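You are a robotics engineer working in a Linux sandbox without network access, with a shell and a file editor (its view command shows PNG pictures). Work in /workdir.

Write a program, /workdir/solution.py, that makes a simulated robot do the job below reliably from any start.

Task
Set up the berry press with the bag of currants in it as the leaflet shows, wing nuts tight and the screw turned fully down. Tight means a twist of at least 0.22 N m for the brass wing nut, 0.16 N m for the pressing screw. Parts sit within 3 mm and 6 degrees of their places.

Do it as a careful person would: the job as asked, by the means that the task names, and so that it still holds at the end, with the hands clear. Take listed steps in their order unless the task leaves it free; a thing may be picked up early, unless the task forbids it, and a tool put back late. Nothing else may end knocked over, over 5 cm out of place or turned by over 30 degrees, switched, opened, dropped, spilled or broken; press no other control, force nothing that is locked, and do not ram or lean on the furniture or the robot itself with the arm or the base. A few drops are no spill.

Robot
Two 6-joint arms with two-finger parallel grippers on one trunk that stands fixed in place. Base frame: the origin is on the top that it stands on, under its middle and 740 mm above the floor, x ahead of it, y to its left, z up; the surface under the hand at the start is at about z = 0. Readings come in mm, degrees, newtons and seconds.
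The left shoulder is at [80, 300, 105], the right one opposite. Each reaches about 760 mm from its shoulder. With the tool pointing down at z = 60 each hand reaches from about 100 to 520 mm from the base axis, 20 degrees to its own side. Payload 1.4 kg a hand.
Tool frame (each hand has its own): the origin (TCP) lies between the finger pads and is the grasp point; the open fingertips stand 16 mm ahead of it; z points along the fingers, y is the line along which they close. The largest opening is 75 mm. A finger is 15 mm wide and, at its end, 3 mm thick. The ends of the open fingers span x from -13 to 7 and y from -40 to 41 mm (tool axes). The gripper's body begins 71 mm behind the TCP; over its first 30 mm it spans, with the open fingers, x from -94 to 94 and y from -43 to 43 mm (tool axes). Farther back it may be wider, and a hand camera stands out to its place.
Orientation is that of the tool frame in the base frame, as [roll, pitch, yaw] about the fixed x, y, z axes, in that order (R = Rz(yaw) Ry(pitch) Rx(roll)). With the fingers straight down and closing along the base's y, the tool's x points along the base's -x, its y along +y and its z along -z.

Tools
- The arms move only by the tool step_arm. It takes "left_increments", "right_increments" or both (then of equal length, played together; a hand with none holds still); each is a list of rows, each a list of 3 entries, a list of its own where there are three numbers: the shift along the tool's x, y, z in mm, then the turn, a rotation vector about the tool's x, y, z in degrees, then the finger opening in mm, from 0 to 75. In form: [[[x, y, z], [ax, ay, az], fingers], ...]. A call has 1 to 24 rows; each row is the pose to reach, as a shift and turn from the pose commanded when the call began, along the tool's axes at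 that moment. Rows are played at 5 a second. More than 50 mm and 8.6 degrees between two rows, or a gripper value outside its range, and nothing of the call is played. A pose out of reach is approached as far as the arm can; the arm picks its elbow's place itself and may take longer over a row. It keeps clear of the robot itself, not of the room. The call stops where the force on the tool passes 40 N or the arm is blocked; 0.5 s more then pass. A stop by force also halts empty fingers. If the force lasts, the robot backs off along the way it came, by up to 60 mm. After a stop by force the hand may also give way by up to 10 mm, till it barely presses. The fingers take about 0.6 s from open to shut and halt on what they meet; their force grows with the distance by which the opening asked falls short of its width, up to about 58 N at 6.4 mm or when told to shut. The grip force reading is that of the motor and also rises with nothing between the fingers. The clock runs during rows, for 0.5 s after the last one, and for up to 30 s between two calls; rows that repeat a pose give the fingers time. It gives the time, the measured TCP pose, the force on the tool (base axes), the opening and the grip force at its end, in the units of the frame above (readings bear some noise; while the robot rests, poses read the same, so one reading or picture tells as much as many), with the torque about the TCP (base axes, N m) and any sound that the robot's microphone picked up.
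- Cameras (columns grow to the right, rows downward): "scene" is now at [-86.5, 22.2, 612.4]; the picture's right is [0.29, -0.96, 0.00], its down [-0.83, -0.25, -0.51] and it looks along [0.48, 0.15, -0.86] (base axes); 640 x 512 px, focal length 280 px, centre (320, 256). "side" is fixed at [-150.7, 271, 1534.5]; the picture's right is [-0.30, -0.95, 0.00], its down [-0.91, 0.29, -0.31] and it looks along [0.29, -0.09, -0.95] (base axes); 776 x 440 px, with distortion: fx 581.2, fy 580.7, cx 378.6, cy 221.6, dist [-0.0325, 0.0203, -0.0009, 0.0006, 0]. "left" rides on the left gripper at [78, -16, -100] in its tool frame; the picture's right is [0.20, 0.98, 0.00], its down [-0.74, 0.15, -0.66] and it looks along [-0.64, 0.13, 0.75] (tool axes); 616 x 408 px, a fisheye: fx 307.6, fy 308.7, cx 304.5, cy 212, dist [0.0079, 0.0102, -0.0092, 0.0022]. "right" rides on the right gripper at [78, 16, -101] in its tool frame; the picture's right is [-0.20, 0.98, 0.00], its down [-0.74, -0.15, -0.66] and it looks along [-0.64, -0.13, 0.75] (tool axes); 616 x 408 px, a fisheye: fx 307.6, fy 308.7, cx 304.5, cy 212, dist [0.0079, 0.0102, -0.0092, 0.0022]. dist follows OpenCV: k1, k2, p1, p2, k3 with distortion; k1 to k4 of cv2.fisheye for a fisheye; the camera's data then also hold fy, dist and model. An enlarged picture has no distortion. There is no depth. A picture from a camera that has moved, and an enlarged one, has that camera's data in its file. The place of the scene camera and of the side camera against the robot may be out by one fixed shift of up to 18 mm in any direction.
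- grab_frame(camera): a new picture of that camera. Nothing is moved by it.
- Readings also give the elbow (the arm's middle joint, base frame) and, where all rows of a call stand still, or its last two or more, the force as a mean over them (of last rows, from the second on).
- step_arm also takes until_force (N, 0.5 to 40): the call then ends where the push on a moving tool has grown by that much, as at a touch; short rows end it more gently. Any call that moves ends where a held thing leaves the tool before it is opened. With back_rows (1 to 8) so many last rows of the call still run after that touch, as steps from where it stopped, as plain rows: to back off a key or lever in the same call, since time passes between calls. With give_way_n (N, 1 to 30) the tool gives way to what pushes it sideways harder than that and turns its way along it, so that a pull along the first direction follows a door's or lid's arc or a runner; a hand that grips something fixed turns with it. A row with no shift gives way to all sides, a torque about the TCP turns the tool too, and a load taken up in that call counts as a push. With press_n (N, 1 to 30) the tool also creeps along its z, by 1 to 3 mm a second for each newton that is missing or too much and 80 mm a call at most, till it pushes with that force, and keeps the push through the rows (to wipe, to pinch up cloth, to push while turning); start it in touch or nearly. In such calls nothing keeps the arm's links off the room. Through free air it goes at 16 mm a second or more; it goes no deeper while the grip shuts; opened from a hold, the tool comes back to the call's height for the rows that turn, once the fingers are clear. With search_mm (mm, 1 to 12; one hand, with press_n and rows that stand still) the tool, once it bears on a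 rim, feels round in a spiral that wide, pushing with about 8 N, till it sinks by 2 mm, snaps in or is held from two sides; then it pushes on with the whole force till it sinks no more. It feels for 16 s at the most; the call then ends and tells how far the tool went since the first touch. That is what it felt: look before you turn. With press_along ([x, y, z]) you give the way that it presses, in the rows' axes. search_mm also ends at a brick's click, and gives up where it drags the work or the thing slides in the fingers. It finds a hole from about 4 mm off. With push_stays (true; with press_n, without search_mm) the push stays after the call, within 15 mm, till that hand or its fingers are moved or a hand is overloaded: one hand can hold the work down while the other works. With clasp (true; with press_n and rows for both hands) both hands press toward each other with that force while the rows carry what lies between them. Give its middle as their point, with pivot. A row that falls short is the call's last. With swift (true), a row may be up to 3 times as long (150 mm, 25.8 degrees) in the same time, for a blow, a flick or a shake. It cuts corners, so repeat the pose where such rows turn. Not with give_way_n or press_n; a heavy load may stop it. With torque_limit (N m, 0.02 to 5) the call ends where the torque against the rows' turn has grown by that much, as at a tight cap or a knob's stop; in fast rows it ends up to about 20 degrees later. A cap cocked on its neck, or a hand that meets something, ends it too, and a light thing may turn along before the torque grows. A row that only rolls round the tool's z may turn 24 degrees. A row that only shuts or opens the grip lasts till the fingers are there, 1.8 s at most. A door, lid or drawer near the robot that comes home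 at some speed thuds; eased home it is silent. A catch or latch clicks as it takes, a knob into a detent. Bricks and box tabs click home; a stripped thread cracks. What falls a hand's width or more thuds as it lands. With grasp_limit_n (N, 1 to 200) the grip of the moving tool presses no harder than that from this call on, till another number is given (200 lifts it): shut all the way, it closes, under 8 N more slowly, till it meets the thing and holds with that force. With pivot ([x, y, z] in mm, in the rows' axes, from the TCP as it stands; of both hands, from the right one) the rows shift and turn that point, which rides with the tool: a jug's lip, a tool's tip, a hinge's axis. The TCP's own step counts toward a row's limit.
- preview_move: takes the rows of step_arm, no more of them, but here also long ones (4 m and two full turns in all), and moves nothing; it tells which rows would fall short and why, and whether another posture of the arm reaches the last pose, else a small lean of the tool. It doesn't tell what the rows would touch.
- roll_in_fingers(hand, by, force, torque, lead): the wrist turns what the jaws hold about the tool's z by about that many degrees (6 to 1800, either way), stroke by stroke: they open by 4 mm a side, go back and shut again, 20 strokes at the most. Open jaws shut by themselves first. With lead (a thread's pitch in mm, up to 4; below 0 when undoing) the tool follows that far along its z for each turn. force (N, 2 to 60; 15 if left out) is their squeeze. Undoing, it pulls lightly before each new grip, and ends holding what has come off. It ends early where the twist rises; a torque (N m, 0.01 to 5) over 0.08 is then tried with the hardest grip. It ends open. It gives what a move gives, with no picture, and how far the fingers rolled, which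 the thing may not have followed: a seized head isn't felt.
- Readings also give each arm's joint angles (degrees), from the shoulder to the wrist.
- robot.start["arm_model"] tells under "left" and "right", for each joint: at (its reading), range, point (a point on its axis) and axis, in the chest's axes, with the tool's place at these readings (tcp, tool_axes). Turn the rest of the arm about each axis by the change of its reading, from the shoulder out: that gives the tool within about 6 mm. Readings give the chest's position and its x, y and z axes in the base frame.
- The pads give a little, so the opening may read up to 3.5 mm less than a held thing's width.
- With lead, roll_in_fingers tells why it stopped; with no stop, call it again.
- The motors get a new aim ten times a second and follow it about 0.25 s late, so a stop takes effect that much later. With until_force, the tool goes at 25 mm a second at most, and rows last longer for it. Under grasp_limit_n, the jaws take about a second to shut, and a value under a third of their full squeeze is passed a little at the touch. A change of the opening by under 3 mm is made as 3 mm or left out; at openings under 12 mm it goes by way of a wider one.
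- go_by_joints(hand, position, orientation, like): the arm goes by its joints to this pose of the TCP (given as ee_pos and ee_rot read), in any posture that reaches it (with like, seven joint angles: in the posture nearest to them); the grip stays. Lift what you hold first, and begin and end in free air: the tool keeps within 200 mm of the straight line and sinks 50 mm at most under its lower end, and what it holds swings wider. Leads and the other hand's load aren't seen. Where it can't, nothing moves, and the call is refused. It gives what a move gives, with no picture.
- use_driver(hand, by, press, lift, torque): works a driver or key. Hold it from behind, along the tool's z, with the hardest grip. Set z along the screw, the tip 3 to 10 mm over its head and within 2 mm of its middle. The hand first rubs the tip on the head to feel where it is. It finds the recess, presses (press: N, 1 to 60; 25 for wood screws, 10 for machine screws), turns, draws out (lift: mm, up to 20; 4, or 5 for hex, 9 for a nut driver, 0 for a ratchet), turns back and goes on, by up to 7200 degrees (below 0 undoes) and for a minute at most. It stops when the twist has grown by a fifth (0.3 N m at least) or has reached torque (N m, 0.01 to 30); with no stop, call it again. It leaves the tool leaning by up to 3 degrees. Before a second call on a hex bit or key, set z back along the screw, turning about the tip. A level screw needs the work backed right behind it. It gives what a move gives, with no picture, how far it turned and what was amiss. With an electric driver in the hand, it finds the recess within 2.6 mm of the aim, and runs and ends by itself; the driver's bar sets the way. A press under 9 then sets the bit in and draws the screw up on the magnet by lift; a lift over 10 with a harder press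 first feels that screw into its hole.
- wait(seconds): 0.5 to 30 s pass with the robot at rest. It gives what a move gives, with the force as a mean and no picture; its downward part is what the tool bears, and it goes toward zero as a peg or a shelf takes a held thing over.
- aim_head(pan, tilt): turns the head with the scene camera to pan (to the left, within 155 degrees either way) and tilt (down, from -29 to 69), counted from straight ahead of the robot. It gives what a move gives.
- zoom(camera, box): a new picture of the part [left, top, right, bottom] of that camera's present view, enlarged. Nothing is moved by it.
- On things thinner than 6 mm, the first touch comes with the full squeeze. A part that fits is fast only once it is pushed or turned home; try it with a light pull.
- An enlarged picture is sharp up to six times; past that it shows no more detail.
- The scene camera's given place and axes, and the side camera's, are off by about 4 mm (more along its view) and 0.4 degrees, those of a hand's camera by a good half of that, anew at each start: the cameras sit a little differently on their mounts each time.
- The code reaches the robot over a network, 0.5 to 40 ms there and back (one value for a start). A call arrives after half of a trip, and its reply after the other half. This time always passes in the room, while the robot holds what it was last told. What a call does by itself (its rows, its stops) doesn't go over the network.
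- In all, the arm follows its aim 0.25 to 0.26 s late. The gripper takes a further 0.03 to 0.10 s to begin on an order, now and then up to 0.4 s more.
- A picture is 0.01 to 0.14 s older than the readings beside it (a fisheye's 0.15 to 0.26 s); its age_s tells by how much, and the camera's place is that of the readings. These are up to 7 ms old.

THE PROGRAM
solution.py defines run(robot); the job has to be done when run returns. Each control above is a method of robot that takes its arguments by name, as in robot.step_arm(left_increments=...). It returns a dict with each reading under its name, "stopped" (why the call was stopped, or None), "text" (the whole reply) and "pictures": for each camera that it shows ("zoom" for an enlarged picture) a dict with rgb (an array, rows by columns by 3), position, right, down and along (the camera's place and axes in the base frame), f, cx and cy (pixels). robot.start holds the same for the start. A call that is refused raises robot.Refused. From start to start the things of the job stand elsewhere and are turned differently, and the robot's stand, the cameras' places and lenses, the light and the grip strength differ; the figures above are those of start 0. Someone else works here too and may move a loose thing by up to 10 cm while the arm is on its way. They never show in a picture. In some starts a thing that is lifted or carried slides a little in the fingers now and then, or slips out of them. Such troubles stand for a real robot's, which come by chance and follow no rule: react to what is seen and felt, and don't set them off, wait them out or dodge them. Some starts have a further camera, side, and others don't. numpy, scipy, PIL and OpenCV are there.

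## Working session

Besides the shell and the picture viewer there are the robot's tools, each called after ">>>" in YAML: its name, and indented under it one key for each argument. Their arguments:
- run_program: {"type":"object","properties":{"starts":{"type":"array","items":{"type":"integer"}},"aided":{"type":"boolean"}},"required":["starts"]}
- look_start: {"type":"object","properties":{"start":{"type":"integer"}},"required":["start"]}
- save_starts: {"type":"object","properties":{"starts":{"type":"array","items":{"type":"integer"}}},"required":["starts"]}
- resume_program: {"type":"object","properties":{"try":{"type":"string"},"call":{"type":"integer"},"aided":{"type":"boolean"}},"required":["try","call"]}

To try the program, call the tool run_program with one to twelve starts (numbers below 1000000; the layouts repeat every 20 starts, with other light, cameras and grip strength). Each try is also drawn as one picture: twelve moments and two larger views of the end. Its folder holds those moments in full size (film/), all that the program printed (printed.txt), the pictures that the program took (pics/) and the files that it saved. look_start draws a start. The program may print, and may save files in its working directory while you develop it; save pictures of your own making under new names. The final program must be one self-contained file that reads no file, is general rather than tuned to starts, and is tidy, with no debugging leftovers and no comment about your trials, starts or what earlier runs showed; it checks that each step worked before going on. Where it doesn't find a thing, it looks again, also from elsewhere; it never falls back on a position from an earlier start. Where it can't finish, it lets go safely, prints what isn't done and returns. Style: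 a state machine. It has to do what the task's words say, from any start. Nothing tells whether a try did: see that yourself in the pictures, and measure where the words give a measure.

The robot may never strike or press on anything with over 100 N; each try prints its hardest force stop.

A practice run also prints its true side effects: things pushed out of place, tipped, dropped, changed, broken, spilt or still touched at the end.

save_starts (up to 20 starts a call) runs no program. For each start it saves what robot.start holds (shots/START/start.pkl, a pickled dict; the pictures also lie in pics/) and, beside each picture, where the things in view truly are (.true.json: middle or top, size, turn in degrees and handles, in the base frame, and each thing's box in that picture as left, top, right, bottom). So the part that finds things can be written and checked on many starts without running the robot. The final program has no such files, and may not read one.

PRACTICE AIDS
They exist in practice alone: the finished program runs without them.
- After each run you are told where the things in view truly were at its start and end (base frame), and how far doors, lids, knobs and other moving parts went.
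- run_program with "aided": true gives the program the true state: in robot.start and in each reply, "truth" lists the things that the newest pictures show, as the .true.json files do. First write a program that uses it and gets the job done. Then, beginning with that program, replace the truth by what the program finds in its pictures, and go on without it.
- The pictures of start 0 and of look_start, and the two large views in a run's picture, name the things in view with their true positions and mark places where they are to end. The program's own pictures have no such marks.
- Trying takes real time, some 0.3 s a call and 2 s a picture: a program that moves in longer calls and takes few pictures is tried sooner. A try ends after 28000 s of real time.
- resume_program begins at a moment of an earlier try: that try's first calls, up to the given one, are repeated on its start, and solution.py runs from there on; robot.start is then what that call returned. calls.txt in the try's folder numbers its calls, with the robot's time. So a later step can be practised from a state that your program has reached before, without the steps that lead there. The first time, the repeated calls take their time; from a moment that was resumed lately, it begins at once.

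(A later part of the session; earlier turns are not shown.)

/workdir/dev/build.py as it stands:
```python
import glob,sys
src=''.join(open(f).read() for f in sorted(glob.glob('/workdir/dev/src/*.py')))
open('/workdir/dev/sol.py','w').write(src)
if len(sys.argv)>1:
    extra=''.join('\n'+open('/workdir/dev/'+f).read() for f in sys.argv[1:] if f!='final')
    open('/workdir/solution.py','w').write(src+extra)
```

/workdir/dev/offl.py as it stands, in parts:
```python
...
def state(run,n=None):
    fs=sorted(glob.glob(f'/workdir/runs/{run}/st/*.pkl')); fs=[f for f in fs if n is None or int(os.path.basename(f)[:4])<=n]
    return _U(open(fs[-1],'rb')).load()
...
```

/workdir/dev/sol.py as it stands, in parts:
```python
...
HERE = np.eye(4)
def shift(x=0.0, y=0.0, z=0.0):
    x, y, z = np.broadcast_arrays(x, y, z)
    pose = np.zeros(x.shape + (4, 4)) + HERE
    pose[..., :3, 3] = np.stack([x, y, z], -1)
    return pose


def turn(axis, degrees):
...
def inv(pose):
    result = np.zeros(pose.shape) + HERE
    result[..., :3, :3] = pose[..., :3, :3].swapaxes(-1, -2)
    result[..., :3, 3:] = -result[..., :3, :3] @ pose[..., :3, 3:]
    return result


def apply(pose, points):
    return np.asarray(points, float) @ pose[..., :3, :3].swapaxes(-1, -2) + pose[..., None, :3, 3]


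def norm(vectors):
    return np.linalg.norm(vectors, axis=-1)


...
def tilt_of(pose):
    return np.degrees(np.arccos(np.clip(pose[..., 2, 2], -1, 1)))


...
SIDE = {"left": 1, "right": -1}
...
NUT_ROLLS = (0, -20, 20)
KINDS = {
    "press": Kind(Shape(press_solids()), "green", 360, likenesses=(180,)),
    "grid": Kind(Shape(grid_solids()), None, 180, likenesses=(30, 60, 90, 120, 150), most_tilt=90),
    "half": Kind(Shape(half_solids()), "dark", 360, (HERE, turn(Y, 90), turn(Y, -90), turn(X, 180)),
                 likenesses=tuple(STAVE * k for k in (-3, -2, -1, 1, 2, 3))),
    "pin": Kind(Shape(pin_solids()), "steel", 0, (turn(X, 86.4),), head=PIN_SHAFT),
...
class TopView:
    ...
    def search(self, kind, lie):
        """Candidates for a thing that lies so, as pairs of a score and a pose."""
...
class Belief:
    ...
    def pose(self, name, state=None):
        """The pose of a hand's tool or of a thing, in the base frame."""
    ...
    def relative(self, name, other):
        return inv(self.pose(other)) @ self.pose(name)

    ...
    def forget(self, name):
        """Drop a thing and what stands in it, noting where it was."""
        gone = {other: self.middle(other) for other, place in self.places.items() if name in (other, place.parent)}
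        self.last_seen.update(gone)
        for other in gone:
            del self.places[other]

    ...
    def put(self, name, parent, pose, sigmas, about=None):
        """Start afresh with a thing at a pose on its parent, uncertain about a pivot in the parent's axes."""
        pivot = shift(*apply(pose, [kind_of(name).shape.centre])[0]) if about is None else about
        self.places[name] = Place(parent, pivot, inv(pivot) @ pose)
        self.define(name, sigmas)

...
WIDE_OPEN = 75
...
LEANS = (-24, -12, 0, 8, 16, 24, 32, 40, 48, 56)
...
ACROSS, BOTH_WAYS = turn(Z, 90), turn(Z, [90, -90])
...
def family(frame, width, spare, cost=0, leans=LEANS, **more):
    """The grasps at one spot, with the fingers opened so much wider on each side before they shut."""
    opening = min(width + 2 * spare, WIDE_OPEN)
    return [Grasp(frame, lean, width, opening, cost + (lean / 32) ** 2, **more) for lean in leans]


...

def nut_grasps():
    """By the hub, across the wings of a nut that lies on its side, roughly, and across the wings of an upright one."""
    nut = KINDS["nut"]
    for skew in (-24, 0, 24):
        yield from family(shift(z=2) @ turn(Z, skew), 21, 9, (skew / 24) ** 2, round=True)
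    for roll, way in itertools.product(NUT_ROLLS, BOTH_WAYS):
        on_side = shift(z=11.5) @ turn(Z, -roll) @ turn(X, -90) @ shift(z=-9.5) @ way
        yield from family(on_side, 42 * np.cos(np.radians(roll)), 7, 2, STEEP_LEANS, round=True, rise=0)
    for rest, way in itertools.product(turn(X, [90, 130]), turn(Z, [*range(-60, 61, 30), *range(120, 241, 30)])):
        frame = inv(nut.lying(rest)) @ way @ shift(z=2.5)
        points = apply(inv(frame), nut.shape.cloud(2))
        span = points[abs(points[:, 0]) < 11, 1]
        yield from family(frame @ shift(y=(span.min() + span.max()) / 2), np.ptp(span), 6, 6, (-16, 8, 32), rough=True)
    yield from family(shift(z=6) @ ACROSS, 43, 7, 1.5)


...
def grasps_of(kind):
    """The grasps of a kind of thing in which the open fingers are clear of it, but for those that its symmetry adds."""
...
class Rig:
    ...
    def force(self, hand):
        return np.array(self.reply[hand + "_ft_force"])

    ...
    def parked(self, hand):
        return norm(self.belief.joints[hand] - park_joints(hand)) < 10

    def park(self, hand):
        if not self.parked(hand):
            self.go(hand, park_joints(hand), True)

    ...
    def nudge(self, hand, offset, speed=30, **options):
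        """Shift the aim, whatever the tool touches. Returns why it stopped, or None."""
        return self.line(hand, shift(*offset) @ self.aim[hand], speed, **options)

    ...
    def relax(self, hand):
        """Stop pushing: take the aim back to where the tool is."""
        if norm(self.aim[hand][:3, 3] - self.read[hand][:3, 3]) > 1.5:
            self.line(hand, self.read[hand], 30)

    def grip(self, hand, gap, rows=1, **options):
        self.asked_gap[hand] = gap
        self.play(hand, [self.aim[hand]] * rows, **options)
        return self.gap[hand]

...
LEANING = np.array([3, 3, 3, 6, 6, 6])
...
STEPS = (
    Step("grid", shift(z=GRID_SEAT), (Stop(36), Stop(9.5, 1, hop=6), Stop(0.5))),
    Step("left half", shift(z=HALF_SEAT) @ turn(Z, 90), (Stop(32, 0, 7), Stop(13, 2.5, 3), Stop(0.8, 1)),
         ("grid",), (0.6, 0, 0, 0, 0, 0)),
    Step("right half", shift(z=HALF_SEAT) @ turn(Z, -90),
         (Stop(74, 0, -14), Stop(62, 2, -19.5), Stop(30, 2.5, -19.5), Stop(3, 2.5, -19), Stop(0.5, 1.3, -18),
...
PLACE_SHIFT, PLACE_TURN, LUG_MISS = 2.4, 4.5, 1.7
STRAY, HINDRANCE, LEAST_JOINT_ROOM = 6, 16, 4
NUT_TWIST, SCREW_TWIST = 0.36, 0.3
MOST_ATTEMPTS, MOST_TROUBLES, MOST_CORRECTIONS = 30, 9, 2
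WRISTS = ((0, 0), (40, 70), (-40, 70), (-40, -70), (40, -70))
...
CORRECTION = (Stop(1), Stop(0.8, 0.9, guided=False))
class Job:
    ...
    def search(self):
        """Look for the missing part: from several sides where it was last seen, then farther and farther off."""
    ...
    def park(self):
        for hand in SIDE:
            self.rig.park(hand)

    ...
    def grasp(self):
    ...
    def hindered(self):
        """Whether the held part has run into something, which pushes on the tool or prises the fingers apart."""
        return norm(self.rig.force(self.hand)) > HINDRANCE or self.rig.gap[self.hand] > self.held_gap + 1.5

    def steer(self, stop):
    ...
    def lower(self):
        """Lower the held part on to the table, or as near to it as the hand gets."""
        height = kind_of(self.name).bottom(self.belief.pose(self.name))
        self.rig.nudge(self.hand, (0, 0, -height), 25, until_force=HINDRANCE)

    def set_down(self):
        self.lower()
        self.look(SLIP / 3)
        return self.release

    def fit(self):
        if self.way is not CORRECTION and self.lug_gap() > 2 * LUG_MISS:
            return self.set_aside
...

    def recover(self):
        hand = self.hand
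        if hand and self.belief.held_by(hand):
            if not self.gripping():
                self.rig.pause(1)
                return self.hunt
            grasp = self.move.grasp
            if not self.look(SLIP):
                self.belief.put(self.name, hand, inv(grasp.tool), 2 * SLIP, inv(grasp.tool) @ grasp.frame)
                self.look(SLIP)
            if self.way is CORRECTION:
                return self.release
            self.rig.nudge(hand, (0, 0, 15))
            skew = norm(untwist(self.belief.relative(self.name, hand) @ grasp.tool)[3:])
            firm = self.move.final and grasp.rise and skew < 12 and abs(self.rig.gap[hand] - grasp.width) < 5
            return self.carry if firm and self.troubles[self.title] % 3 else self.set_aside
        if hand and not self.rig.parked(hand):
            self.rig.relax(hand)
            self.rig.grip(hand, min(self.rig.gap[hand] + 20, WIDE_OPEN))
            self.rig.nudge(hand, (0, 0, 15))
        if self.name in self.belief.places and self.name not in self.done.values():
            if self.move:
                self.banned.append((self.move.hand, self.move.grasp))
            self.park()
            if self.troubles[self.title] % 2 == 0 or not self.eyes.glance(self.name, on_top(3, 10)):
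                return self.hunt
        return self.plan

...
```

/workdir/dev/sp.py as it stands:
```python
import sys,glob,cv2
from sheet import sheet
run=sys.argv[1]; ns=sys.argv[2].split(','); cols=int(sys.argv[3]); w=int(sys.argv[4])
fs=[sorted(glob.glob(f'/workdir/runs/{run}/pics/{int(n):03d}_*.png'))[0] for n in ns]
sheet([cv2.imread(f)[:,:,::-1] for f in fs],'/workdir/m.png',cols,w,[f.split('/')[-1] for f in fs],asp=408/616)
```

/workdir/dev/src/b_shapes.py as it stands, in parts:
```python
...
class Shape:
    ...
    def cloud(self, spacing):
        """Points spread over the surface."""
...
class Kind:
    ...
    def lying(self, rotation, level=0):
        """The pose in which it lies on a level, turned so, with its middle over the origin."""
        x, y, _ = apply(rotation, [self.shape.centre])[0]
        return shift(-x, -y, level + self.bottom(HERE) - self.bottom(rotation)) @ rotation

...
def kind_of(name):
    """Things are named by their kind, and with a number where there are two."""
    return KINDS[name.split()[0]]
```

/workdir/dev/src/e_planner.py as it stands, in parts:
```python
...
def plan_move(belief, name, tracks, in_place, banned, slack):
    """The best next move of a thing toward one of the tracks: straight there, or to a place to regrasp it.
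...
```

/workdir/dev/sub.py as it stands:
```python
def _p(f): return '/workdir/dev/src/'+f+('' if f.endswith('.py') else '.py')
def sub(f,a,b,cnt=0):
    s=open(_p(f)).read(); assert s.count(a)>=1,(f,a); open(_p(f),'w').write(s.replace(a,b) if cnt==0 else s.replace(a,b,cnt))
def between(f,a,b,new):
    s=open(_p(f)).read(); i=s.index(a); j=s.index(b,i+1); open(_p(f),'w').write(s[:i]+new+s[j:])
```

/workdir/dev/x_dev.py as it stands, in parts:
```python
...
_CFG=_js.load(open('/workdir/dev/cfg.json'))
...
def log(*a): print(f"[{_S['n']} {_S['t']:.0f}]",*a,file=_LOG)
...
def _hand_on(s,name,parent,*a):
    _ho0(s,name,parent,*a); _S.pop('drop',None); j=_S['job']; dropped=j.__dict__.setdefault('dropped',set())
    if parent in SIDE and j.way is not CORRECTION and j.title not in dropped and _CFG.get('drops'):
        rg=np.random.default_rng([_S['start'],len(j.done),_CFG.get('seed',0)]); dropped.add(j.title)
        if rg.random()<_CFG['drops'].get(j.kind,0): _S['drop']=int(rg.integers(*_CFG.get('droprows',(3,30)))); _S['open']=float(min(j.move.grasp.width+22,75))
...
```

```bash
cd /workdir/dev && python3 sp.py 059_start137 629,631,633,657,659,793,800,804,812,816,822,838,848,856,876,881,895,902,925,942,983,993,1030,1059 4 400; sed -n 1,60p src/e_planner.py; sed -n 245,400p src/e_planner.py; grep -n '"nut"' src/b_shapes.py; grep -n "NUT_ROLLS" src/*.py | head -3
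```

```text
# ---------------------------------------------------------------------------------- planning

WIDE_OPEN = 75
TRAVEL_CLEARANCE = 12
ROUTE_EFFORTS = ((0, 0, TRAVEL_CLEARANCE, 0.8), (250, 1.5, TRAVEL_CLEARANCE, 0.8), (1000, 3, TRAVEL_CLEARANCE, 0.5),
                 (1200, 3, 5, 0.3))
TALLEST_PART = 92
LEANS = (-24, -12, 0, 8, 16, 24, 32, 40, 48, 56)
STEEP_LEANS = (-56, -44, -32, -16, 0, 16, 32, 44, 56)


class Trouble(Exception):
    """Something did not go as it should."""


def park_joints(hand):
    return np.array([125 * SIDE[hand], 20, 75, 45, 0, 0.0])


@dataclass(frozen=True, eq=False)
class Grasp:
    """A way to hold a thing. The frame lies in the thing where the pads meet it, with y the closing line.

    In a rough grasp the thing may turn as the fingers shut: it only serves to move it into the open.
    """
    frame: np.ndarray
    lean: float
    width: float
    opening: float
    cost: float = 0
    round: bool = False
    rise: float = 1
    rough: bool = False

    @cached_property
    def tool(self):
        """The tool's pose in the thing's axes. However it leans, the fingertips end in the frame's xy plane."""
        angle = np.radians(self.lean)
        lowest = 2.5 * np.cos(angle) + (10 * np.sin(angle) if angle > 0 else -7 * np.sin(angle))
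        return self.frame @ shift(z=lowest) @ turn(Y, -self.lean) @ DOWN @ shift(1, 0, 2.5 - FINGERTIP)


ACROSS, BOTH_WAYS = turn(Z, 90), turn(Z, [90, -90])
BESIDE = ACROSS @ turn(Y, -90) @ shift(z=-4)


def family(frame, width, spare, cost=0, leans=LEANS, **more):
    """The grasps at one spot, with the fingers opened so much wider on each side before they shut."""
    opening = min(width + 2 * spare, WIDE_OPEN)
    return [Grasp(frame, lean, width, opening, cost + (lean / 32) ** 2, **more) for lean in leans]


def grid_grasps():
    yield from family(shift(z=4) @ ACROSS, 10.6, 7)
    for way in BOTH_WAYS:
        yield from family(shift(23, 0, 7) @ way, 56.7, 7, 0.6)
        yield from family(shift(37.5, 0, 7) @ way, 27.7, 7, 0.8)


        return list(nodes[kept[1:]])

    def route(self, goal, gap, load=None):
        """A way from where the arm is to the goal, as waypoints that lead out, across and in. Else None."""
        out, back = self.escape(self.belief.joints[self.hand], gap, load), self.escape(goal, gap, load)
        for effort in ROUTE_EFFORTS:
            if across := self.cross(out[-1], back[-1], gap, load, *effort):
                return out[1:], across, back[-2::-1]
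        return None


def joint_cost(joints):
    """How awkward a run of postures is; infinite where one is out of reach."""
    room = joint_room(joints).min(-1)
    backward = np.maximum(abs(joints[..., 0]) - 90, 0)
    strain = np.nan_to_num((backward / 15) ** 2 + (joints[..., 4] / 70) ** 2 + (joints[..., 5] / 140) ** 2).mean(-1)
    return np.where(room > 1, strain + np.maximum(1 - room / 13, 0) ** 2 * 3.5, np.inf)


def back_off(tool, distance, rise=1):
    """The tool drawn back along its fingers, and as much upward as the rise says."""
    way = np.multiply.outer(rise, (0, 0, 1)) - tool[..., :3, 2]
    return shift(*np.moveaxis(way / norm(way)[..., None] * distance, -1, 0)) @ tool


HOVER = 40
REGRASP, EASY, AWKWARD = 2.5, 5.5, 12
SIGHT = np.array([-0.57, 0, 0.82])


def stances(belief, hand, tracks, grasps, room=None, slack=0):
    """The cost of holding a thing along each track, a run of its poses ending at rest, with each grasp."""
    costs = np.full((len(tracks), len(grasps)), np.inf)
    for column, grasp in enumerate(grasps):
        rests, balls = tracks[:, -1] @ grasp.tool, arm_balls(hand, round(grasp.opening))[6]
        rows = np.flatnonzero(rests[:, 2, 2] < -0.15)
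        rows = rows[(rests[rows, 2, :3] @ balls[:, :3].T - balls[:, 3]).min(1) + rests[rows, 2, 3] > -2]
        if not len(rows):
            continue
        hovers = [back_off(rests[rows, None], distance, grasp.rise) for distance in (HOVER / 2, HOVER)]
        joints = belief.joints_for(hand, np.concatenate([tracks[rows] @ grasp.tool, *hovers], 1))
        strain = joint_cost(joints)
        best = np.argsort(strain)[:min(np.isfinite(strain).sum(), 10)]
        if room is None:
            costs[rows, column] = strain
        elif len(best):
            shut, opened = (room.clearance(part.reshape(-1, 6), gap).reshape(len(best), -1).min(1)
                            for part, gap in ((joints[best, :-3], grasp.width), (joints[best, -3:], grasp.opening)))
            clearance = np.minimum(shut, opened)
            crowding = np.where(clearance > 0, 3 / (1 + abs(clearance)), 3 - clearance)
            costs[rows[best], column] = np.where(clearance > -slack, strain[best] + crowding, np.inf)
    return costs


@dataclass
class Move:
    """One carrying of a thing: the turn that names its pose for the grasp, and the pose in which it ends."""
    hand: str
    grasp: Grasp
    symmetry: np.ndarray
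    seat: np.ndarray
    lift: float
    cost: float
    final: bool = True


def raised(poses, heights):
    """Tracks that come straight down on to each of the poses."""
    return shift(z=heights) @ poses[:, None]


def unfitness(name, grasp):
    """How ill a grasp serves to fit a part: the bag can hide the basket, and a nut has to be seen from above."""
    if grasp.rough:
        return np.inf
    if name.startswith("nut") and not grasp.rise:
        slant = np.degrees(np.arccos(-grasp.tool[2, :3] @ SIGHT))
        return (slant / 30) ** 2 if slant < 72 else np.inf
    return 3 * (name == "bag" and grasp.lean > 32)


def plan_move(belief, name, tracks, in_place, banned, slack):
    """The best next move of a thing toward one of the tracks: straight there, or to a place to regrasp it.

    With slack, the hand may come so much nearer to other things in picking it up.
    """
    kind, grasps = kind_of(name), grasps_of(name.split()[0])
    lift = 0 if in_place else 45 if belief.places[name].parent == "holder" else 25
    own = np.array([grasp.cost for grasp in grasps])
    turns = symmetries(kind)
    rooms = {hand: Room(belief, hand, [name]) for hand in SIDE}
    if in_place:
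        turns = inv(belief.pose(name)) @ shift(*belief.pose(name)[:3, 3] - tracks[0, -1, :3, 3]) @ tracks[:, -1]
        turns = symmetries(kind)[[abs(wrap(yaw_of(symmetries(kind)) - yaw)).argmin() for yaw in yaw_of(turns)]]
    starts = raised(belief.pose(name) @ turns, [lift, 0])
    picks = {hand: stances(belief, hand, starts, grasps, rooms[hand], slack) + own for hand in SIDE}
    for hand, grasp in banned:
        unlikeness = norm(untwist(inv(grasp.tool) @ [other.tool for other in grasps]))
        picks[hand] += (grasp in grasps) * 1.5 * np.exp(-(unlikeness / 25) ** 2)

    def best(hand, tracks, places):
        totals = picks[hand].min(0) + places.min(0)
        column = totals.argmin()
        row = picks[hand][:, column].argmin()
        return Move(hand, grasps[column], turns[row], tracks[row if in_place else places[:, column].argmin(), -1],
                    lift, totals[column])

    unfit = np.array([unfitness(name, grasp) for grasp in grasps])
    places = {hand: stances(belief, hand, tracks, grasps, rooms[hand]) + unfit for hand in SIDE}
    choice = min((best(hand, tracks, places[hand]) for hand in SIDE), key=lambda move: move.cost)
    goals = {hand: places[hand].min(0) for hand in SIDE}
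    for rest in () if in_place else kind.rests:
        righter = tilt_of(rest) < tilt_of(belief.pose(name)) - 15
        if choice.cost < (EASY if rest is kind.rests[0] else AWKWARD if righter else np.inf):
            break
        stops = raised((free_spots(belief, name, rest)[:, None] @ turns).reshape(-1, 4, 4), [25, 0])
        rough = {hand: stances(belief, hand, stops, grasps).reshape(-1, len(turns), len(grasps)).min(1)
                 for hand in SIDE}
        stops = stops.reshape(-1, len(turns), 2, 4, 4)
        first = np.min([rough[hand] + picks[hand].min(0) for hand in SIDE], (0, 2))
        second = np.min([rough[hand] + own + goals[hand] for hand in SIDE], (0, 2))
        for stop in stops[np.argsort(first + second)[:min(np.isfinite(first + second).sum(), 8)]]:
            there = {hand: stances(belief, hand, stop, grasps, rooms[hand]) for hand in SIDE}
            move = min((best(hand, stop, there[hand]) for hand in SIDE), key=lambda move: move.cost)
            onward = min((there[hand].min(0) + own + goals[hand]).min() for hand in SIDE)
            move.cost, move.final = REGRASP + 0.5 * move.cost + onward, False
            choice = min(choice, move, key=lambda move: move.cost)
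        for hand in SIDE:
            goals[hand] = np.minimum(goals[hand], (rough[hand] + second[:, None]).min(0, initial=np.inf) + REGRASP)
    return choice if np.isfinite(choice.cost) else None


def plan_rest(belief, name, hand, grasp, origin):
    """A move that sets the held thing down on the table: if need be just as it hangs, or back where it was taken."""
    hanging = Grasp(HERE, 16, 0, 0).tool @ inv(grasp.tool)
    for rest in (*kind_of(name).rests, shift(*-hanging[:3, 3]) @ hanging):
        spots = (free_spots(belief, name, rest)[:, None] @ symmetries(kind_of(name))).reshape(-1, 4, 4)
        costs = stances(belief, hand, raised(spots, [25, 0]), [grasp], Room(belief, hand))[:, 0]
        if np.isfinite(costs).any():
            return Move(hand, grasp, HERE, spots[costs.argmin()], 25, costs.min(), False)
    back = origin @ inv(grasp.tool)
    return Move(hand, grasp, HERE, shift(z=max(-kind_of(name).bottom(back), 0)) @ back, 25, 0, False)


def free_spots(belief, name, rest):
    """Poses in which a thing could be set down, turned so, on a clear part of the table."""
    kind, press = kind_of(name), belief.pose("press")
    others = [apply(belief.pose(other), kind_of(other).shape.cloud(8)) for other in belief.places if other != name]
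    spots = np.array(list(itertools.product(range(120, 500, 50), range(-550, 551, 50))))
    spots = spots[abs(spots[:, 1] - press[1, 3]) < 500]
    clear = cKDTree(np.vstack(others + [MAST.cloud(8)])[:, :2]).query(spots)[0] > kind.shape.radius + 22
    spots = spots[clear][np.argsort(norm(spots[clear] - (250, 0)))[:24]]
    yaws = turn(Z, np.arange(0, 360 if tilt_of(rest) else kind.period or 1, 30))
    return (shift(*spots.T)[:, None] @ yaws @ kind.lying(rest)).reshape(-1, 4, 4)


231:    "nut": Kind(Shape(nut_solids()), "brass", 180,
src/b_shapes.py:221:NUT_ROLLS = (0, -20, 20)
src/b_shapes.py:232:                (HERE, turn(X, 32), *turn(X, 90) @ turn(Z, NUT_ROLLS), *turn(X, [130, 180]))),
src/e_planner.py:103:    for roll, way in itertools.product(NUT_ROLLS, BOTH_WAYS):
```

View /workdir/m.png

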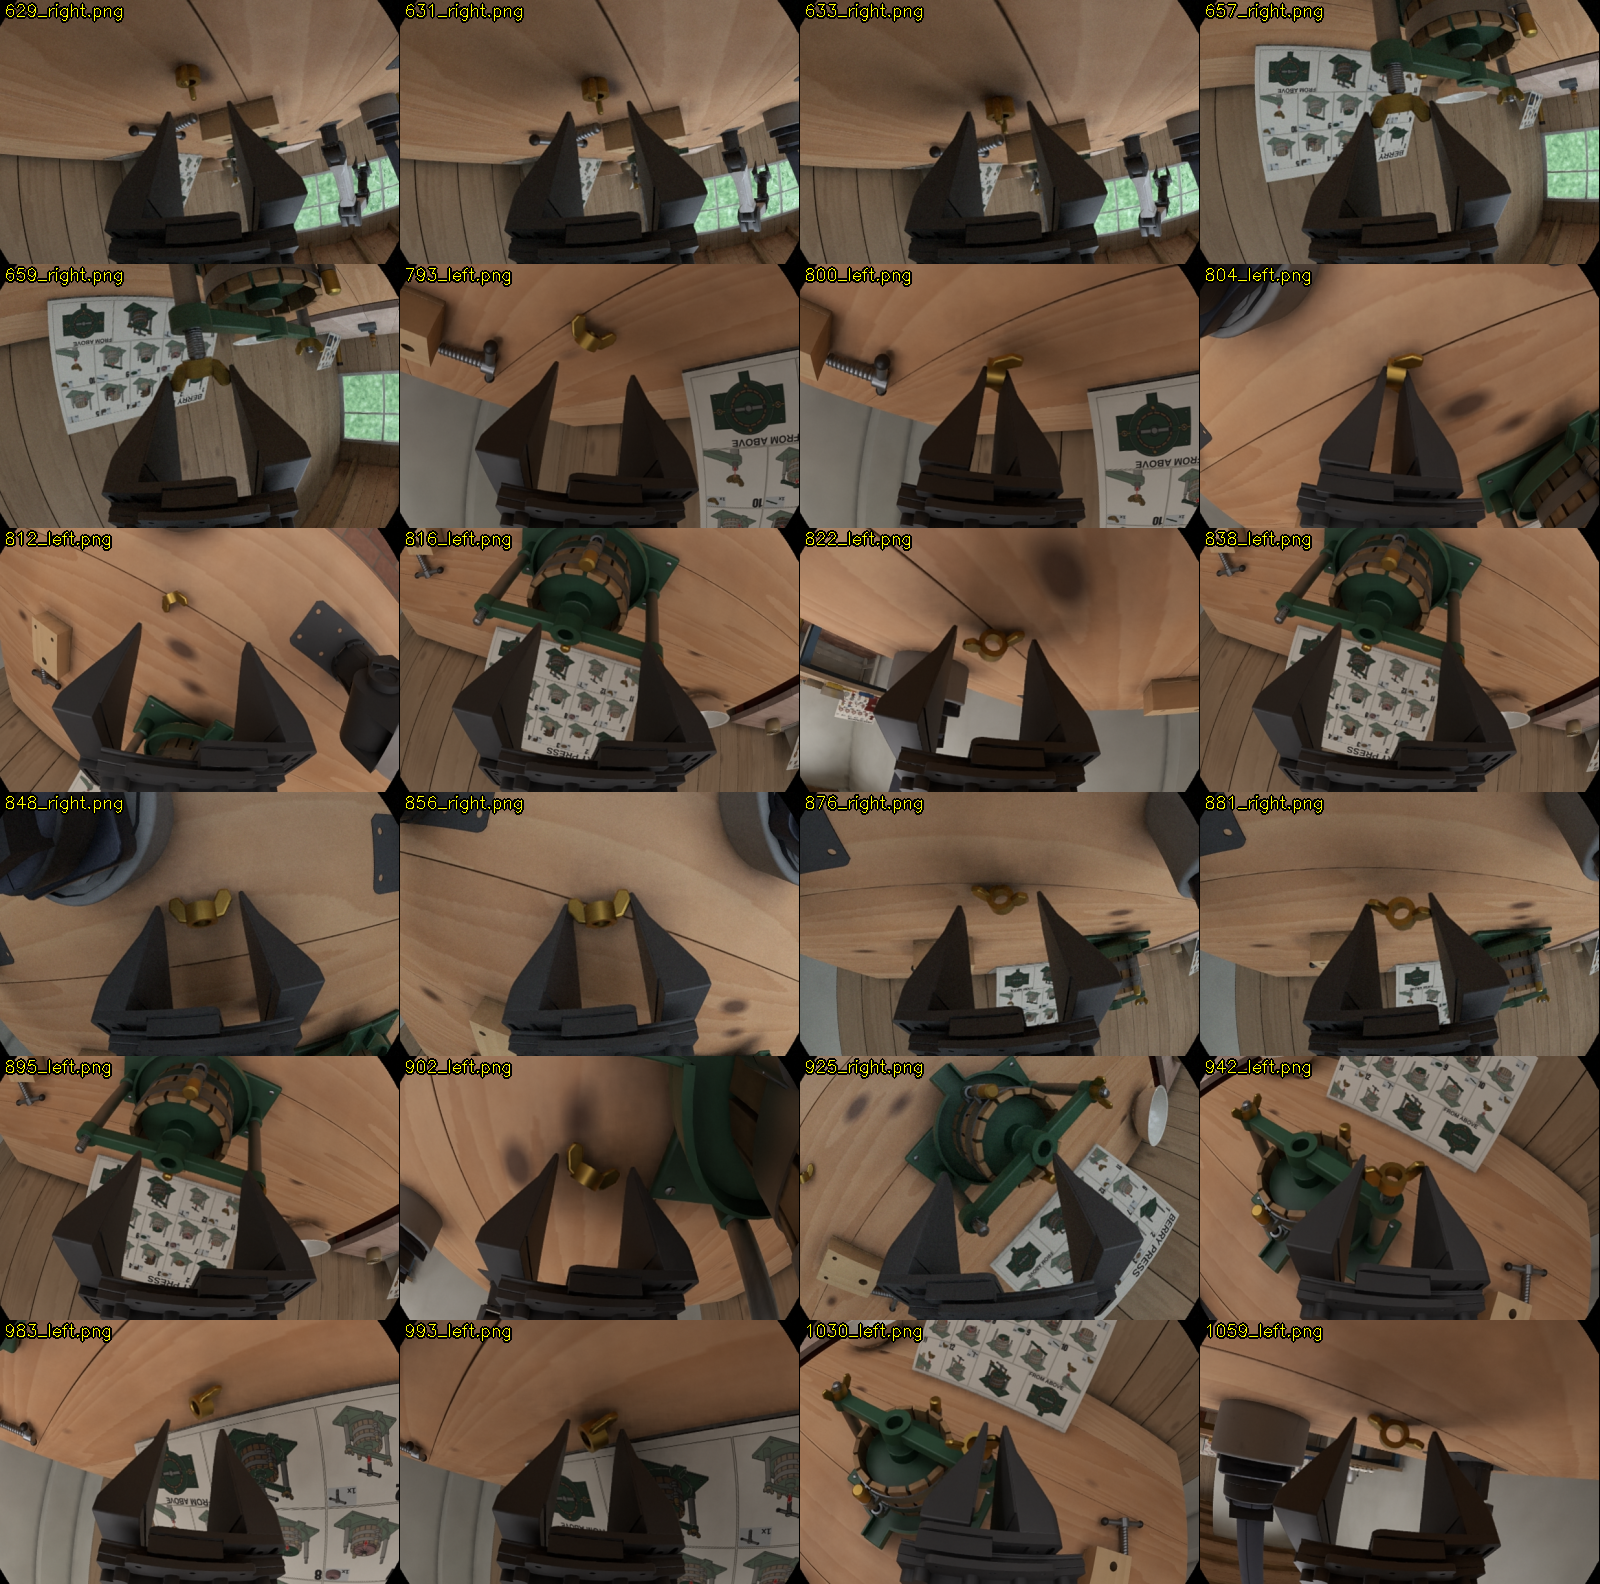

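```bash
cd /workdir/dev && sed -n 120,140p x_dev.py | cut -c1-260; cat cf; cat > ng.py <<'E'
import sys,glob,re,collections
a,b=int(sys.argv[1]),int(sys.argv[2]); kind=sys.argv[3]
T=collections.defaultdict(collections.Counter)
for f in sorted(glob.glob('/workdir/runs/0*_start*/log.txt')):
    n=int(f.split('/')[-2][:3])
    if not a<=n<=b: continue
    L=open(f).read().split('\n'); cur=None
    for l in L:
        r=re.search(rf'== approach \| .* {kind}( \d)? (left|right) lean (\S+) w(\S+) cost \S+ final (\w+)',l)
        if r: cur=(round(float(r[4])),int(float(r[3])),r[5][0]); forced=False; continue
        if cur is None: continue
        if 'FORCED' in l: T[cur]['forced']+=1; cur=None
        elif 'Trouble' in l: T[cur][re.sub(r'\d+','N',l.split('Trouble')[1])[5:32]]+=1; cur=None
        elif '== release' in l: T[cur]['ok']+=1; cur=None
        elif '== hunt' in l: cur=None
for k in sorted(T): print(k,dict(T[k]))
E
python3 ng.py 20 56 nut
```

```text
                    u=_U(open(f,'rb')); u.robot=r; j=u.load()
                    d=sum(norm(j.rig.read[h][:3,3]-robot.start[h+'_ee_pos']) for h in SIDE if h+'_ee_pos' in robot.start)+abs(float(tt)-t)
                    if best is None or d<=best[0]: best=(d,f,j,int(n),state)
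            d,f,job,_S['n'],state=best; log('resumed',f,d); state=_CFG.get('state') or state
            job.__dict__.setdefault('attempts',Counter()); job.belief.__dict__.setdefault('last_seen',{}); job.eyes.__dict__.setdefault('doubtful',set())
            for k,v in _CFG.get('set',{}).items(): job.__dict__.setdefault(k,eval(v))
            job.begin=getattr(job,state) if hasattr(job,state) else _ty.MethodType(globals()[state],job); b=job.begin; del job.begin
            Job.begin=lambda s:b(); job.run()
    except Exception as e: log(_tb.format_exc()); print(repr(e)[:200])
    log('FINAL',{k:_f(untwist(job.belief.relative(v,'press'))) for k,v in job.done.items()})
    print('done',len(job.done),dict(job.troubles),dict(job.corrections),f"sim {_S['t']:.0f} wall {_tm.time()-_S['w']:.0f} calls {_S['n']} rss {__import__('resource').getrusage(0).ru_maxrss>>10}")
#!/usr/bin/env python3
import json,sys
c=json.load(open('/workdir/dev/cfg.json'))
for k in ('call','state','set','drops','noturn','seed','droprows'): c.pop(k,None)
c['stop']=99
for a in sys.argv[1:]:
    k,v=a.split('=',1)
    try: c[k]=json.loads(v)
    except ValueError: c[k]=v
json.dump(c,open('/workdir/dev/cfg.json','w'))
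(21, 0, 'F') {'ok': 2}
(21, 24, 'T') {'ok': 71, 'forced': 3, 'right arm was stopped: stop': 1, 'right hand does not get to ': 1, 'nut does not go into its pl': 1}
(21, 32, 'T') {'ok': 38, 'forced': 3, 'right hand does not get to ': 1}
(21, 40, 'T') {'ok': 13, 'fingers shut to N mm, not o': 1, 'nut does not go into its pl': 1}
(21, 48, 'T') {'ok': 6, 'forced': 1}
(39, -44, 'F') {'left arm was stopped: stopp': 2}
(39, -16, 'T') {'nut does not go into its pl': 1}
(39, 16, 'F') {'fingers shut to N mm, not o': 1}
(39, 16, 'T') {'ok': 1, 'left arm was stopped: stopp': 1}
(39, 32, 'F') {'right arm was stopped: stop': 3}
(39, 32, 'T') {'forced': 1, 'fingers shut to N mm, not o': 2}
(39, 44, 'F') {'right arm was stopped: stop': 1, 'right hand does not get to ': 3}
(42, -44, 'F') {'nut does not go into its pl': 1}
(42, -32, 'F') {'ok': 1}
(42, -16, 'F') {'ok': 2}
(42, 16, 'F') {'ok': 2, 'left arm was stopped: stopp': 1}
(43, 24, 'T') {'ok': 18, 'forced': 2}
(43, 32, 'T') {'ok': 15, 'forced': 1, 'left arm was stopped: stopp': 1}
(43, 40, 'T') {'fingers shut to N mm, not o': 1, 'forced': 1, 'ok': 1}
(43, 56, 'T') {'fingers shut to N mm, not o': 2}
```

```bash
cd /workdir/dev && cat > sw.py <<'E'
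import glob,re,numpy as np,collections
T=collections.defaultdict(list)
for f in sorted(glob.glob('/workdir/runs/0[45]*_start*/log.txt')):
    cur=None
    for l in open(f):
        r=re.search(r'== fit \| .*? (\w+)( \d)? wall',l)
        if r: cur=r[1]; vals=[]; continue
        if not cur: continue
        r=re.search(rf'see . {cur}( \d)? OK.*\| on (left|right) (.*?) \|',l)
        if r: vals.append(np.array(r[3].split(),float)[3:])
        if '== release' in l or 'Trouble' in l:
            if vals: T[cur,'ok' if 'release' in l else 'bad'].append(round(float(max(np.linalg.norm((v-vals[0])[:2]) for v in vals))))
            cur=None
for k in sorted(T): print(k,len(T[k]),sorted(T[k])[-7:])
E
python3 sw.py; grep -n "STEEP_LEANS\|SIGHT\|NUT_ROLLS\|held_gap" src/*.py | cut -c1-150; grep -n "def relax" -A12 src/*.py | cut -c1-150; grep -n "def parked" -A16 src/*.py | cut -c1-150
```

```text
src/b_shapes.py:221:NUT_ROLLS = (0, -20, 20)
src/b_shapes.py:232:                (HERE, turn(X, 32), *turn(X, 90) @ turn(Z, NUT_ROLLS), *turn(X, [130, 180]))),
src/e_planner.py:10:STEEP_LEANS = (-56, -44, -32, -16, 0, 16, 32, 44, 56)
src/e_planner.py:69:            yield from family(shift(z=10.5) @ turn(X, 180) @ wall @ way, 6.4, 8, 1, (*STEEP_LEANS, 66))
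src/e_planner.py:81:        yield from family(shift(z=height) @ BESIDE @ way, width, 7, cost, STEEP_LEANS, round=True, rise=0)
src/e_planner.py:103:    for roll, way in itertools.product(NUT_ROLLS, BOTH_WAYS):
src/e_planner.py:105:        yield from family(on_side, 42 * np.cos(np.radians(roll)), 7, 2, STEEP_LEANS, round=True, rise=0)
src/e_planner.py:272:SIGHT = np.array([-0.57, 0, 0.82])
src/e_planner.py:321:        slant = np.degrees(np.arccos(-grasp.tool[2, :3] @ SIGHT))
src/i_job.py:25:        self.name = self.move = self.way = self.hand = self.turning = self.held_gap = self.origin = None
src/i_job.py:371:        return norm(self.rig.force(self.hand)) > HINDRANCE or self.rig.gap[self.hand] > self.held_gap + 1.5
src/i_job.py:436:        self.held_gap, trail = self.rig.gap[self.hand], []
src/f_rig.py:123:    def relax(self, hand):
src/f_rig.py-124-        """Stop pushing: take the aim back to where the tool is."""
src/f_rig.py-125-        if norm(self.aim[hand][:3, 3] - self.read[hand][:3, 3]) > 1.5:
src/f_rig.py-126-            self.line(hand, self.read[hand], 30)
src/f_rig.py-127-
src/f_rig.py-128-    def grip(self, hand, gap, rows=1, **options):
src/f_rig.py-129-        self.asked_gap[hand] = gap
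src/f_rig.py-130-        self.play(hand, [self.aim[hand]] * rows, **options)
src/f_rig.py-131-        return self.gap[hand]
src/f_rig.py-132-
src/f_rig.py-133-    def pause(self, seconds):
src/f_rig.py-134-        self.take(self.robot.wait(seconds=seconds))
src/f_rig.py-135-
src/f_rig.py:80:    def parked(self, hand):
src/f_rig.py-81-        return norm(self.belief.joints[hand] - park_joints(hand)) < 10
src/f_rig.py-82-
src/f_rig.py-83-    def park(self, hand):
src/f_rig.py-84-        if not self.parked(hand):
src/f_rig.py-85-            self.go(hand, park_joints(hand), True)
src/f_rig.py-86-
src/f_rig.py-87-    def readings_for(self, hand, tools):
src/f_rig.py-88-        return links(shoulder(hand), self.belief.joints_for(hand, tools))[-1]
src/f_rig.py-89-
src/f_rig.py-90-    def offset(self, hand):
src/f_rig.py-91-        """Where the tool truly is, less where it is read to be."""
src/f_rig.py-92-        return self.belief.pose(hand)[:3, 3] - self.read[hand][:3, 3]
src/f_rig.py-93-
src/f_rig.py-94-    def settle(self, hand, trust=0.45):
src/f_rig.py-95-        """In free air, where the tool rests shows where its command aims, but for the scatter of friction."""
src/f_rig.py-96-        error = untwist(inv(self.aim[hand]) @ self.read[hand])
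```

```bash
cd /workdir/dev && grep -m3 "see . nut.* on [lr]" ../runs/056_start122/log.txt | cut -c1-220; grep -m2 "== fit" ../runs/056_start122/log.txt
```

```text
[408 535]     see l nut 1 OK q0.67 v0.57 inn 1.1 0.1 -0.2 0.5 -0.5 0.8 | on left 0.6 -0.2 1.3 0.4 -0.7 0.8 | at 558.4 193.8 22.8
[410 539]     see l nut 1 OK q0.59 v0.59 inn -0.7 -0.1 0.7 -1.0 0.4 -1.0 | on left -0.2 -0.2 2.0 0.0 0.1 0.2 | press -2.1 102.5 193.8 -0.3 0.3 -15.7
[412 541]     see l nut 1 OK q0.59 v0.60 inn -0.3 -0.2 -0.2 -0.8 -0.8 -0.4 | on left -0.4 -0.2 1.8 -0.3 -0.2 0.0 | press -2.1 100.5 179.5 -0.7 -0.1 -15.4
[85 141] == fit | grid grid  wall 134
[104 170] == fit | left half half 1  wall 166
```

```bash
cd /workdir/dev && sed -i "s/( \\\\d)? wall',l)/( \\\\d)? +wall',l)/" sw.py && python3 sw.py
```

```text
('bag', 'ok') 57 [1, 1, 1, 2, 2, 2, 2]
('disc', 'ok') 57 [2, 2, 3, 3, 4, 5, 7]
('grid', 'ok') 54 [1, 1, 1, 1, 1, 1, 1]
('half', 'ok') 178 [1, 1, 1, 2, 2, 5, 5]
('nut', 'bad') 3 [15, 24, 31]
('nut', 'ok') 108 [1, 1, 1, 2, 2, 22, 23]
('pin', 'bad') 4 [0, 1, 6, 13]
('pin', 'ok') 121 [4, 5, 6, 7, 7, 7, 13]
('screw', 'bad') 3 [0, 1, 6]
('screw', 'ok') 54 [2, 2, 2, 2, 2, 3, 4]
('yoke', 'ok') 74 [1, 1, 1, 1, 1, 2, 3]
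```

```bash
cd /workdir/dev && cat > ed1.py <<'E'
from sub import *
import re
s=open('src/e_planner.py').read()
a=s.index('def nut_grasps():'); b=s.index('    for rest, way in itertools.product(turn(X, [90, 130])')
s=s[:a]+'''def nut_grasps():
    """By the hub's sides, by its faces to stand up a fallen nut, roughly, and across the wings."""
    nut = KINDS["nut"]
    for skew, lean in itertools.product((-24, 0, 24), LEANS):
        yield from family(turn(Z, skew) @ shift(lean / 20, 0, 2), 21, 9, (skew / 24) ** 2, [lean], round=True)
    for roll, way in itertools.product(NUT_ROLLS, turn(Z, [0, 180])):
        faces = turn(Z, roll * 0.6) @ shift(0, 2.5, 6) @ turn(X, -90) @ way
        yield from family(faces, 12, 6, 0.3 * bool(roll), (0,), rise=0)
'''+s[b:]
s=s.replace("yield from family(shift(z=6) @ ACROSS, 43, 7, 1.5)","yield from family(shift(z=6) @ ACROSS, 43, 7, 2.5)")
a=s.index('    """How ill a grasp serves'); b=s.index('    return 3 * (name == "bag"')
s=s[:a]+'''    """How ill a grasp serves to fit a part: the fingers can cover a nut's hole, and the bag can hide the basket."""
    if grasp.rough or name.startswith("nut") and not grasp.rise:
        return np.inf
'''+s[b:]
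s=s.replace("SIGHT = np.array([-0.57, 0, 0.82])\n","")
open('src/e_planner.py','w').write(s)
s=open('src/b_shapes.py').read()
s=s.replace("(HERE, turn(X, 32), *turn(X, 90) @ turn(Z, NUT_ROLLS)","(HERE, turn(X, 38), *turn(X, 90) @ turn(Z, NUT_ROLLS)")
open('src/b_shapes.py','w').write(s)
s=open('src/i_job.py').read()
def rep(a,b):
    global s
    assert s.count(a)==1,(a,s.count(a)); s=s.replace(a,b)
rep("MOST_ATTEMPTS, MOST_TROUBLES, MOST_CORRECTIONS = 30, 9, 2","MOST_ATTEMPTS, MOST_TROUBLES, MOST_CORRECTIONS = 45, 14, 2")
rep("STRAY, HINDRANCE, LEAST_JOINT_ROOM = 6, 16, 4","STRAY, HINDRANCE, MOST_SWIVEL, LEAST_JOINT_ROOM = 6, 16, 16, 4")
rep("self.name = self.move = self.way = self.hand = self.turning = self.held_gap = self.origin = None",
    "self.name = self.move = self.way = self.hand = self.turning = self.origin = None\n        self.held_gap = self.held_pose = None")
rep('''        """Whether the held part has run into something, which pushes on the tool or prises the fingers apart."""
        return norm(self.rig.force(self.hand)) > HINDRANCE or self.rig.gap[self.hand] > self.held_gap + 1.5
''','''        """Whether the held part has run into something, which pushes on the tool, parts the fingers or swivels it."""
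        swivel = tilt_of(inv(self.held_pose) @ self.belief.relative(self.name, self.hand))
        return (norm(self.rig.force(self.hand)) > HINDRANCE or self.rig.gap[self.hand] > self.held_gap + 1.5
                or swivel > MOST_SWIVEL)
''')
rep("        self.held_gap, trail = self.rig.gap[self.hand], []\n",
    "        self.held_gap, self.held_pose, trail = self.rig.gap[self.hand], self.belief.relative(self.name, self.hand), []\n")
rep('''        if hand and not self.rig.parked(hand):
            self.rig.relax(hand)
            self.rig.grip(hand, min(self.rig.gap[hand] + 20, WIDE_OPEN))
            self.rig.nudge(hand, (0, 0, 15))
        if self.name in''','''        self.let_go()
        if self.name in''')
rep('''    def recover(self):
''','''    def let_go(self):
        """Free the working hand of whatever it touches."""
        if self.hand and not self.rig.parked(self.hand):
            self.rig.relax(self.hand)
            self.rig.grip(self.hand, min(self.rig.gap[self.hand] + 20, WIDE_OPEN))
            self.rig.nudge(self.hand, (0, 0, 15))

    def recover(self):
''')
rep('''                self.lower()
            self.rig.grip(self.hand, WIDE_OPEN)
            self.belief.forget(self.name)
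        self.park()
''','''                self.lower()
            self.belief.forget(self.name)
        if self.step:
            self.let_go()
        self.park()
''')
open('src/i_job.py','w').write(s)
E
python3 ed1.py && python3 build.py x_dev.py && cat offl.py | head -30 && python3 - <<'E'
import sol as S, numpy as np
g=S.grasps_of('nut'); import collections
print(collections.Counter((round(x.width),x.rough,x.rise) for x in g))
print(len([x for x in S.nut_grasps() if x.width==12]))
E
ls ../runs/056_start1*/st | grep -E "plan|:" | awk '/:/{print;next}{n=split($0,a,"_"); if(a[1]>330&&a[1]<470) printf "%s ",a[1]}END{print ""}'; grep -H "== approach | left nut" ../runs/056_start*/log.txt | cut -c9-130
```

```text
from sol import *
import sol,pickle,time,json,glob
from sheet import sheet
np.set_printoptions(precision=2,suppress=True,linewidth=170)
def truth(s):
    th={}
    for f in glob.glob(f'/workdir/shots/{s%20}/pics/*.true.json'):
        for t in json.load(open(f))['things']: th[(t['name'],tuple(t['centre']))]=t
    out={}
    for t in th.values():
        n=t['name']; k=[k for k in('holder','grid','half','pin','bag','disc','yoke','nut','screw','leaflet','basin') if k in n][0]
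        c=t['centre']; T=shift(c[0],c[1])@turn(Z,t['yaw'])
        if k in('grid','yoke'): T=T@turn(Z,90)
        if k=='half': T=T@turn(Z,180)@shift(-26.5)
        if k=='pin': T=T@shift(z=6)
        if k=='screw': T=T@KINDS['screw'].rests[0]@shift(z=-43) if t['tilt']>45 else T@shift(z=6)
        if k=='screw' and t['tilt']>45: T[2,3]=6.6
        if k=='leaflet': T=T@turn(Z,90)@shift(-96)
        if k in('half','pin','nut'): k+=' 2' if k+' 1' in out else ' 1'
        out[k]=T
    return out
class FakeRig:
    def __init__(s,b): s.belief=b; s.gap={h:75 for h in SIDE}
def mkpic(d):
    p=Picture.__new__(Picture); p.__dict__.update(d); p.camera='scene'; return p
def draw(eyes,pic,names=None,scale=1):
    b=eyes.belief; im=cv2.resize(pic.rgb,None,fx=scale,fy=scale,interpolation=cv2.INTER_CUBIC).copy()
    for n in names or b.places:
        T=inv(b.eye(pic))@b.pose(n); f=Fit(pic,kind_of(n).shape,T,np.zeros((6,6)),eyes.cover(pic,[n]))
        for u,v in ((f.trace(T)[1]+.5)*scale-.5).round().astype(int): im[v,u]=(0,255,255)
Counter({(21, False, 1): 30, (39, True, 1): 24, (32, True, 1): 12, (31, True, 1): 12, (43, False, 1): 10, (12, False, 0): 6, (22, True, 1): 6, (15, True, 1): 4})
6
../runs/056_start115/st:
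0336 ../runs/056_start118/st:
0344 0366 0395 0421 0446 ../runs/056_start119/st:
0331 0359 0374 0396 ../runs/056_start120/st:
0335 0369 0388 0411 0433 ../runs/056_start121/st:
0465 ../runs/056_start122/st:
0352 0364 0399 0423 
056_start115/log.txt:[313 380] == approach | left nut nut 1 right lean 24 w21 cost 1.9 final True wall 469
056_start118/log.txt:[421 533] == approach | left nut nut 1 left lean 32 w43 cost 3.3 final True wall 617
056_start119/log.txt:[374 445] == approach | left nut nut 2 right lean 32 w21 cost 2.1 final True wall 525
056_start120/log.txt:[411 465] == approach | left nut nut 2 left lean 32 w43 cost 3.6 final True wall 567
056_start121/log.txt:[305 404] == approach | left nut nut 1 left lean 24 w21 cost 2.1 final True wall 483
056_start122/log.txt:[399 524] == approach | left nut nut 1 left lean 24 w21 cost 2.6 final True wall 547
```

```bash
cd /workdir/dev && export OMP_NUM_THREADS=1 && python3 - <<'E'
s=open('src/e_planner.py').read()
s=s.replace("""    for roll, way in itertools.product(NUT_ROLLS, turn(Z, [0, 180])):
        faces = turn(Z, roll * 0.6) @ shift(0, 2.5, 6) @ turn(X, -90) @ way
        yield from family(faces, 12, 6, 0.3 * bool(roll), (0,), rise=0)
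""","""    for roll, way in itertools.product((-14, 0, 14), turn(Z, [0, 180])):
        yield from family(turn(Z, roll) @ shift(0, 2.5, 6) @ turn(X, -90) @ way, 12, 6, abs(roll) / 40, [0], rise=0)
""")
open('src/e_planner.py','w').write(s)
s=open('src/b_shapes.py').read()
s=s.replace("NUT_ROLLS = (0, -20, 20)\n","").replace("turn(Z, NUT_ROLLS)","turn(Z, [0, -20, 20])")
open('src/b_shapes.py','w').write(s)
s=open('x_dev.py').read()
s=s.replace("""    if parent in SIDE and j.way is not CORRECTION and j.title not in dropped and _CFG.get('drops'):
        rg=np.random.default_rng([_S['start'],len(j.done),_CFG.get('seed',0)]); dropped.add(j.title)""",
"""    k=sum((j.title,i) in dropped for i in range(20))
    if parent in SIDE and j.way is not CORRECTION and k<_CFG.get('redrop',1) and j.move.final and _CFG.get('drops'):
        rg=np.random.default_rng([_S['start'],len(j.done),_CFG.get('seed',0),k]); dropped.add((j.title,k))""")
s=s.replace("job.__dict__.setdefault('attempts',Counter());","job.__dict__.setdefault('attempts',Counter()); job.__dict__.setdefault('held_pose',None);")
open('x_dev.py','w').write(s)
s=open('cf').read().replace("'droprows')","'droprows','redrop')"); open('cf','w').write(s)
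E
python3 build.py x_dev.py; sed -n 219,223p src/b_shapes.py; grep -n "def state" -A10 offl.py | cut -c1-200; cat > tn.py <<'E'
from offl import *
rg=np.random.default_rng(1)
for run,call in (('056_start121',305),('056_start119',374)):
  for i in range(9):
    j=state(run,call); j=j[0] if isinstance(j,tuple) else j
    b=j.belief; name='nut 1'; k=KINDS['nut']
    press=b.pose('press')[:3,3]; others=cKDTree(np.vstack([apply(b.pose(o),kind_of(o).shape.cloud(8)) for o in b.places if o!=name])[:,:2])
    while True:
        p=np.array([rg.uniform(120,570),press[1]+rg.uniform(-330,330)])
        if others.query(p)[0]>28: break
    rest=k.rests[[3,4,3,4,2,5][i%6]]
    b.put(name,'table',shift(*p)@turn(Z,rg.uniform(0,360))@k.lying(rest),LEANING)
    step=STEPS[8]; A=b.pose('press'); off=A@np.array([s.offset for s in step.way])@inv(A); t=time.time()
    m=plan_move(b,name,off@(A@step.seats)[:,None],False,[],0)
    print(p.round(),round(tilt_of(rest)),round(others.query(p)[0]),'->',m and (m.hand,round(m.grasp.width),m.grasp.rough,m.final,round(float(m.cost),1),'tilt',round(tilt_of(m.seat))),round(time.time()-t,1))
E
python3 tn.py
```

```text
KINDS = {
    "press": Kind(Shape(press_solids()), "green", 360, likenesses=(180,)),
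    "grid": Kind(Shape(grid_solids()), None, 180, likenesses=(30, 60, 90, 120, 150), most_tilt=90),
39:def state(run,n=None):
40-    fs=sorted(glob.glob(f'/workdir/runs/{run}/st/*.pkl')); fs=[f for f in fs if n is None or int(os.path.basename(f)[:4])<=n]
41-    return _U(open(fs[-1],'rb')).load()
42-def picture(run,n):
43-    f=glob.glob(f'/workdir/runs/{run}/pics/{n:03d}_*.json')[0]; d=json.load(open(f)); d['rgb']=cv2.imread(f[:-4]+'png')[:,:,::-1].copy()
44-    c=f[:-5].split('_')[-1]; return Picture('scene' if c=='zoom' else c,d)
[350. 198.] 90 176 -> ('left', 12, False, False, 7.2, 'tilt', 38) 1.7
[310. 117.] 90 95 -> ('left', 12, False, False, 7.6, 'tilt', 38) 1.2
[ 367. -411.] 90 79 -> ('right', 12, False, False, 7.6, 'tilt', 38) 1.2
[ 475. -229.] 90 60 -> ('right', 15, True, False, 13.2, 'tilt', 90) 2.1
[ 180. -163.] 90 31 -> ('left', 12, False, False, 7.6, 'tilt', 38) 1.4
[238.  66.] 130 44 -> ('left', 39, True, False, 13.3, 'tilt', 90) 3.2
[338. 218.] 90 196 -> ('left', 12, False, False, 7.6, 'tilt', 38) 1.3
[446. -72.] 90 62 -> ('right', 12, False, False, 7.4, 'tilt', 38) 1.3
[192. 211.] 90 98 -> ('left', 12, False, False, 7.3, 'tilt', 38) 1.3
[172.  31.] 90 92 -> ('right', 12, False, False, 7.0, 'tilt', 38) 1.4
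[396. 225.] 90 154 -> ('left', 12, False, False, 6.9, 'tilt', 38) 1.3
[148.  43.] 90 118 -> ('right', 12, False, False, 7.1, 'tilt', 38) 1.4
[ 387. -208.] 90 37 -> None 1.9
[ 459. -282.] 90 83 -> ('right', 12, False, False, 7.0, 'tilt', 38) 1.2
[427. 139.] 130 72 -> ('left', 39, True, False, 21.8, 'tilt', 130) 2.4
[ 481. -254.] 90 55 -> ('right', 15, True, False, 12.7, 'tilt', 90) 2.0
[505. 188.] 90 119 -> ('left', 12, False, False, 6.9, 'tilt', 38) 1.2
[123.  46.] 90 139 -> ('right', 12, False, False, 7.0, 'tilt', 38) 1.4
```

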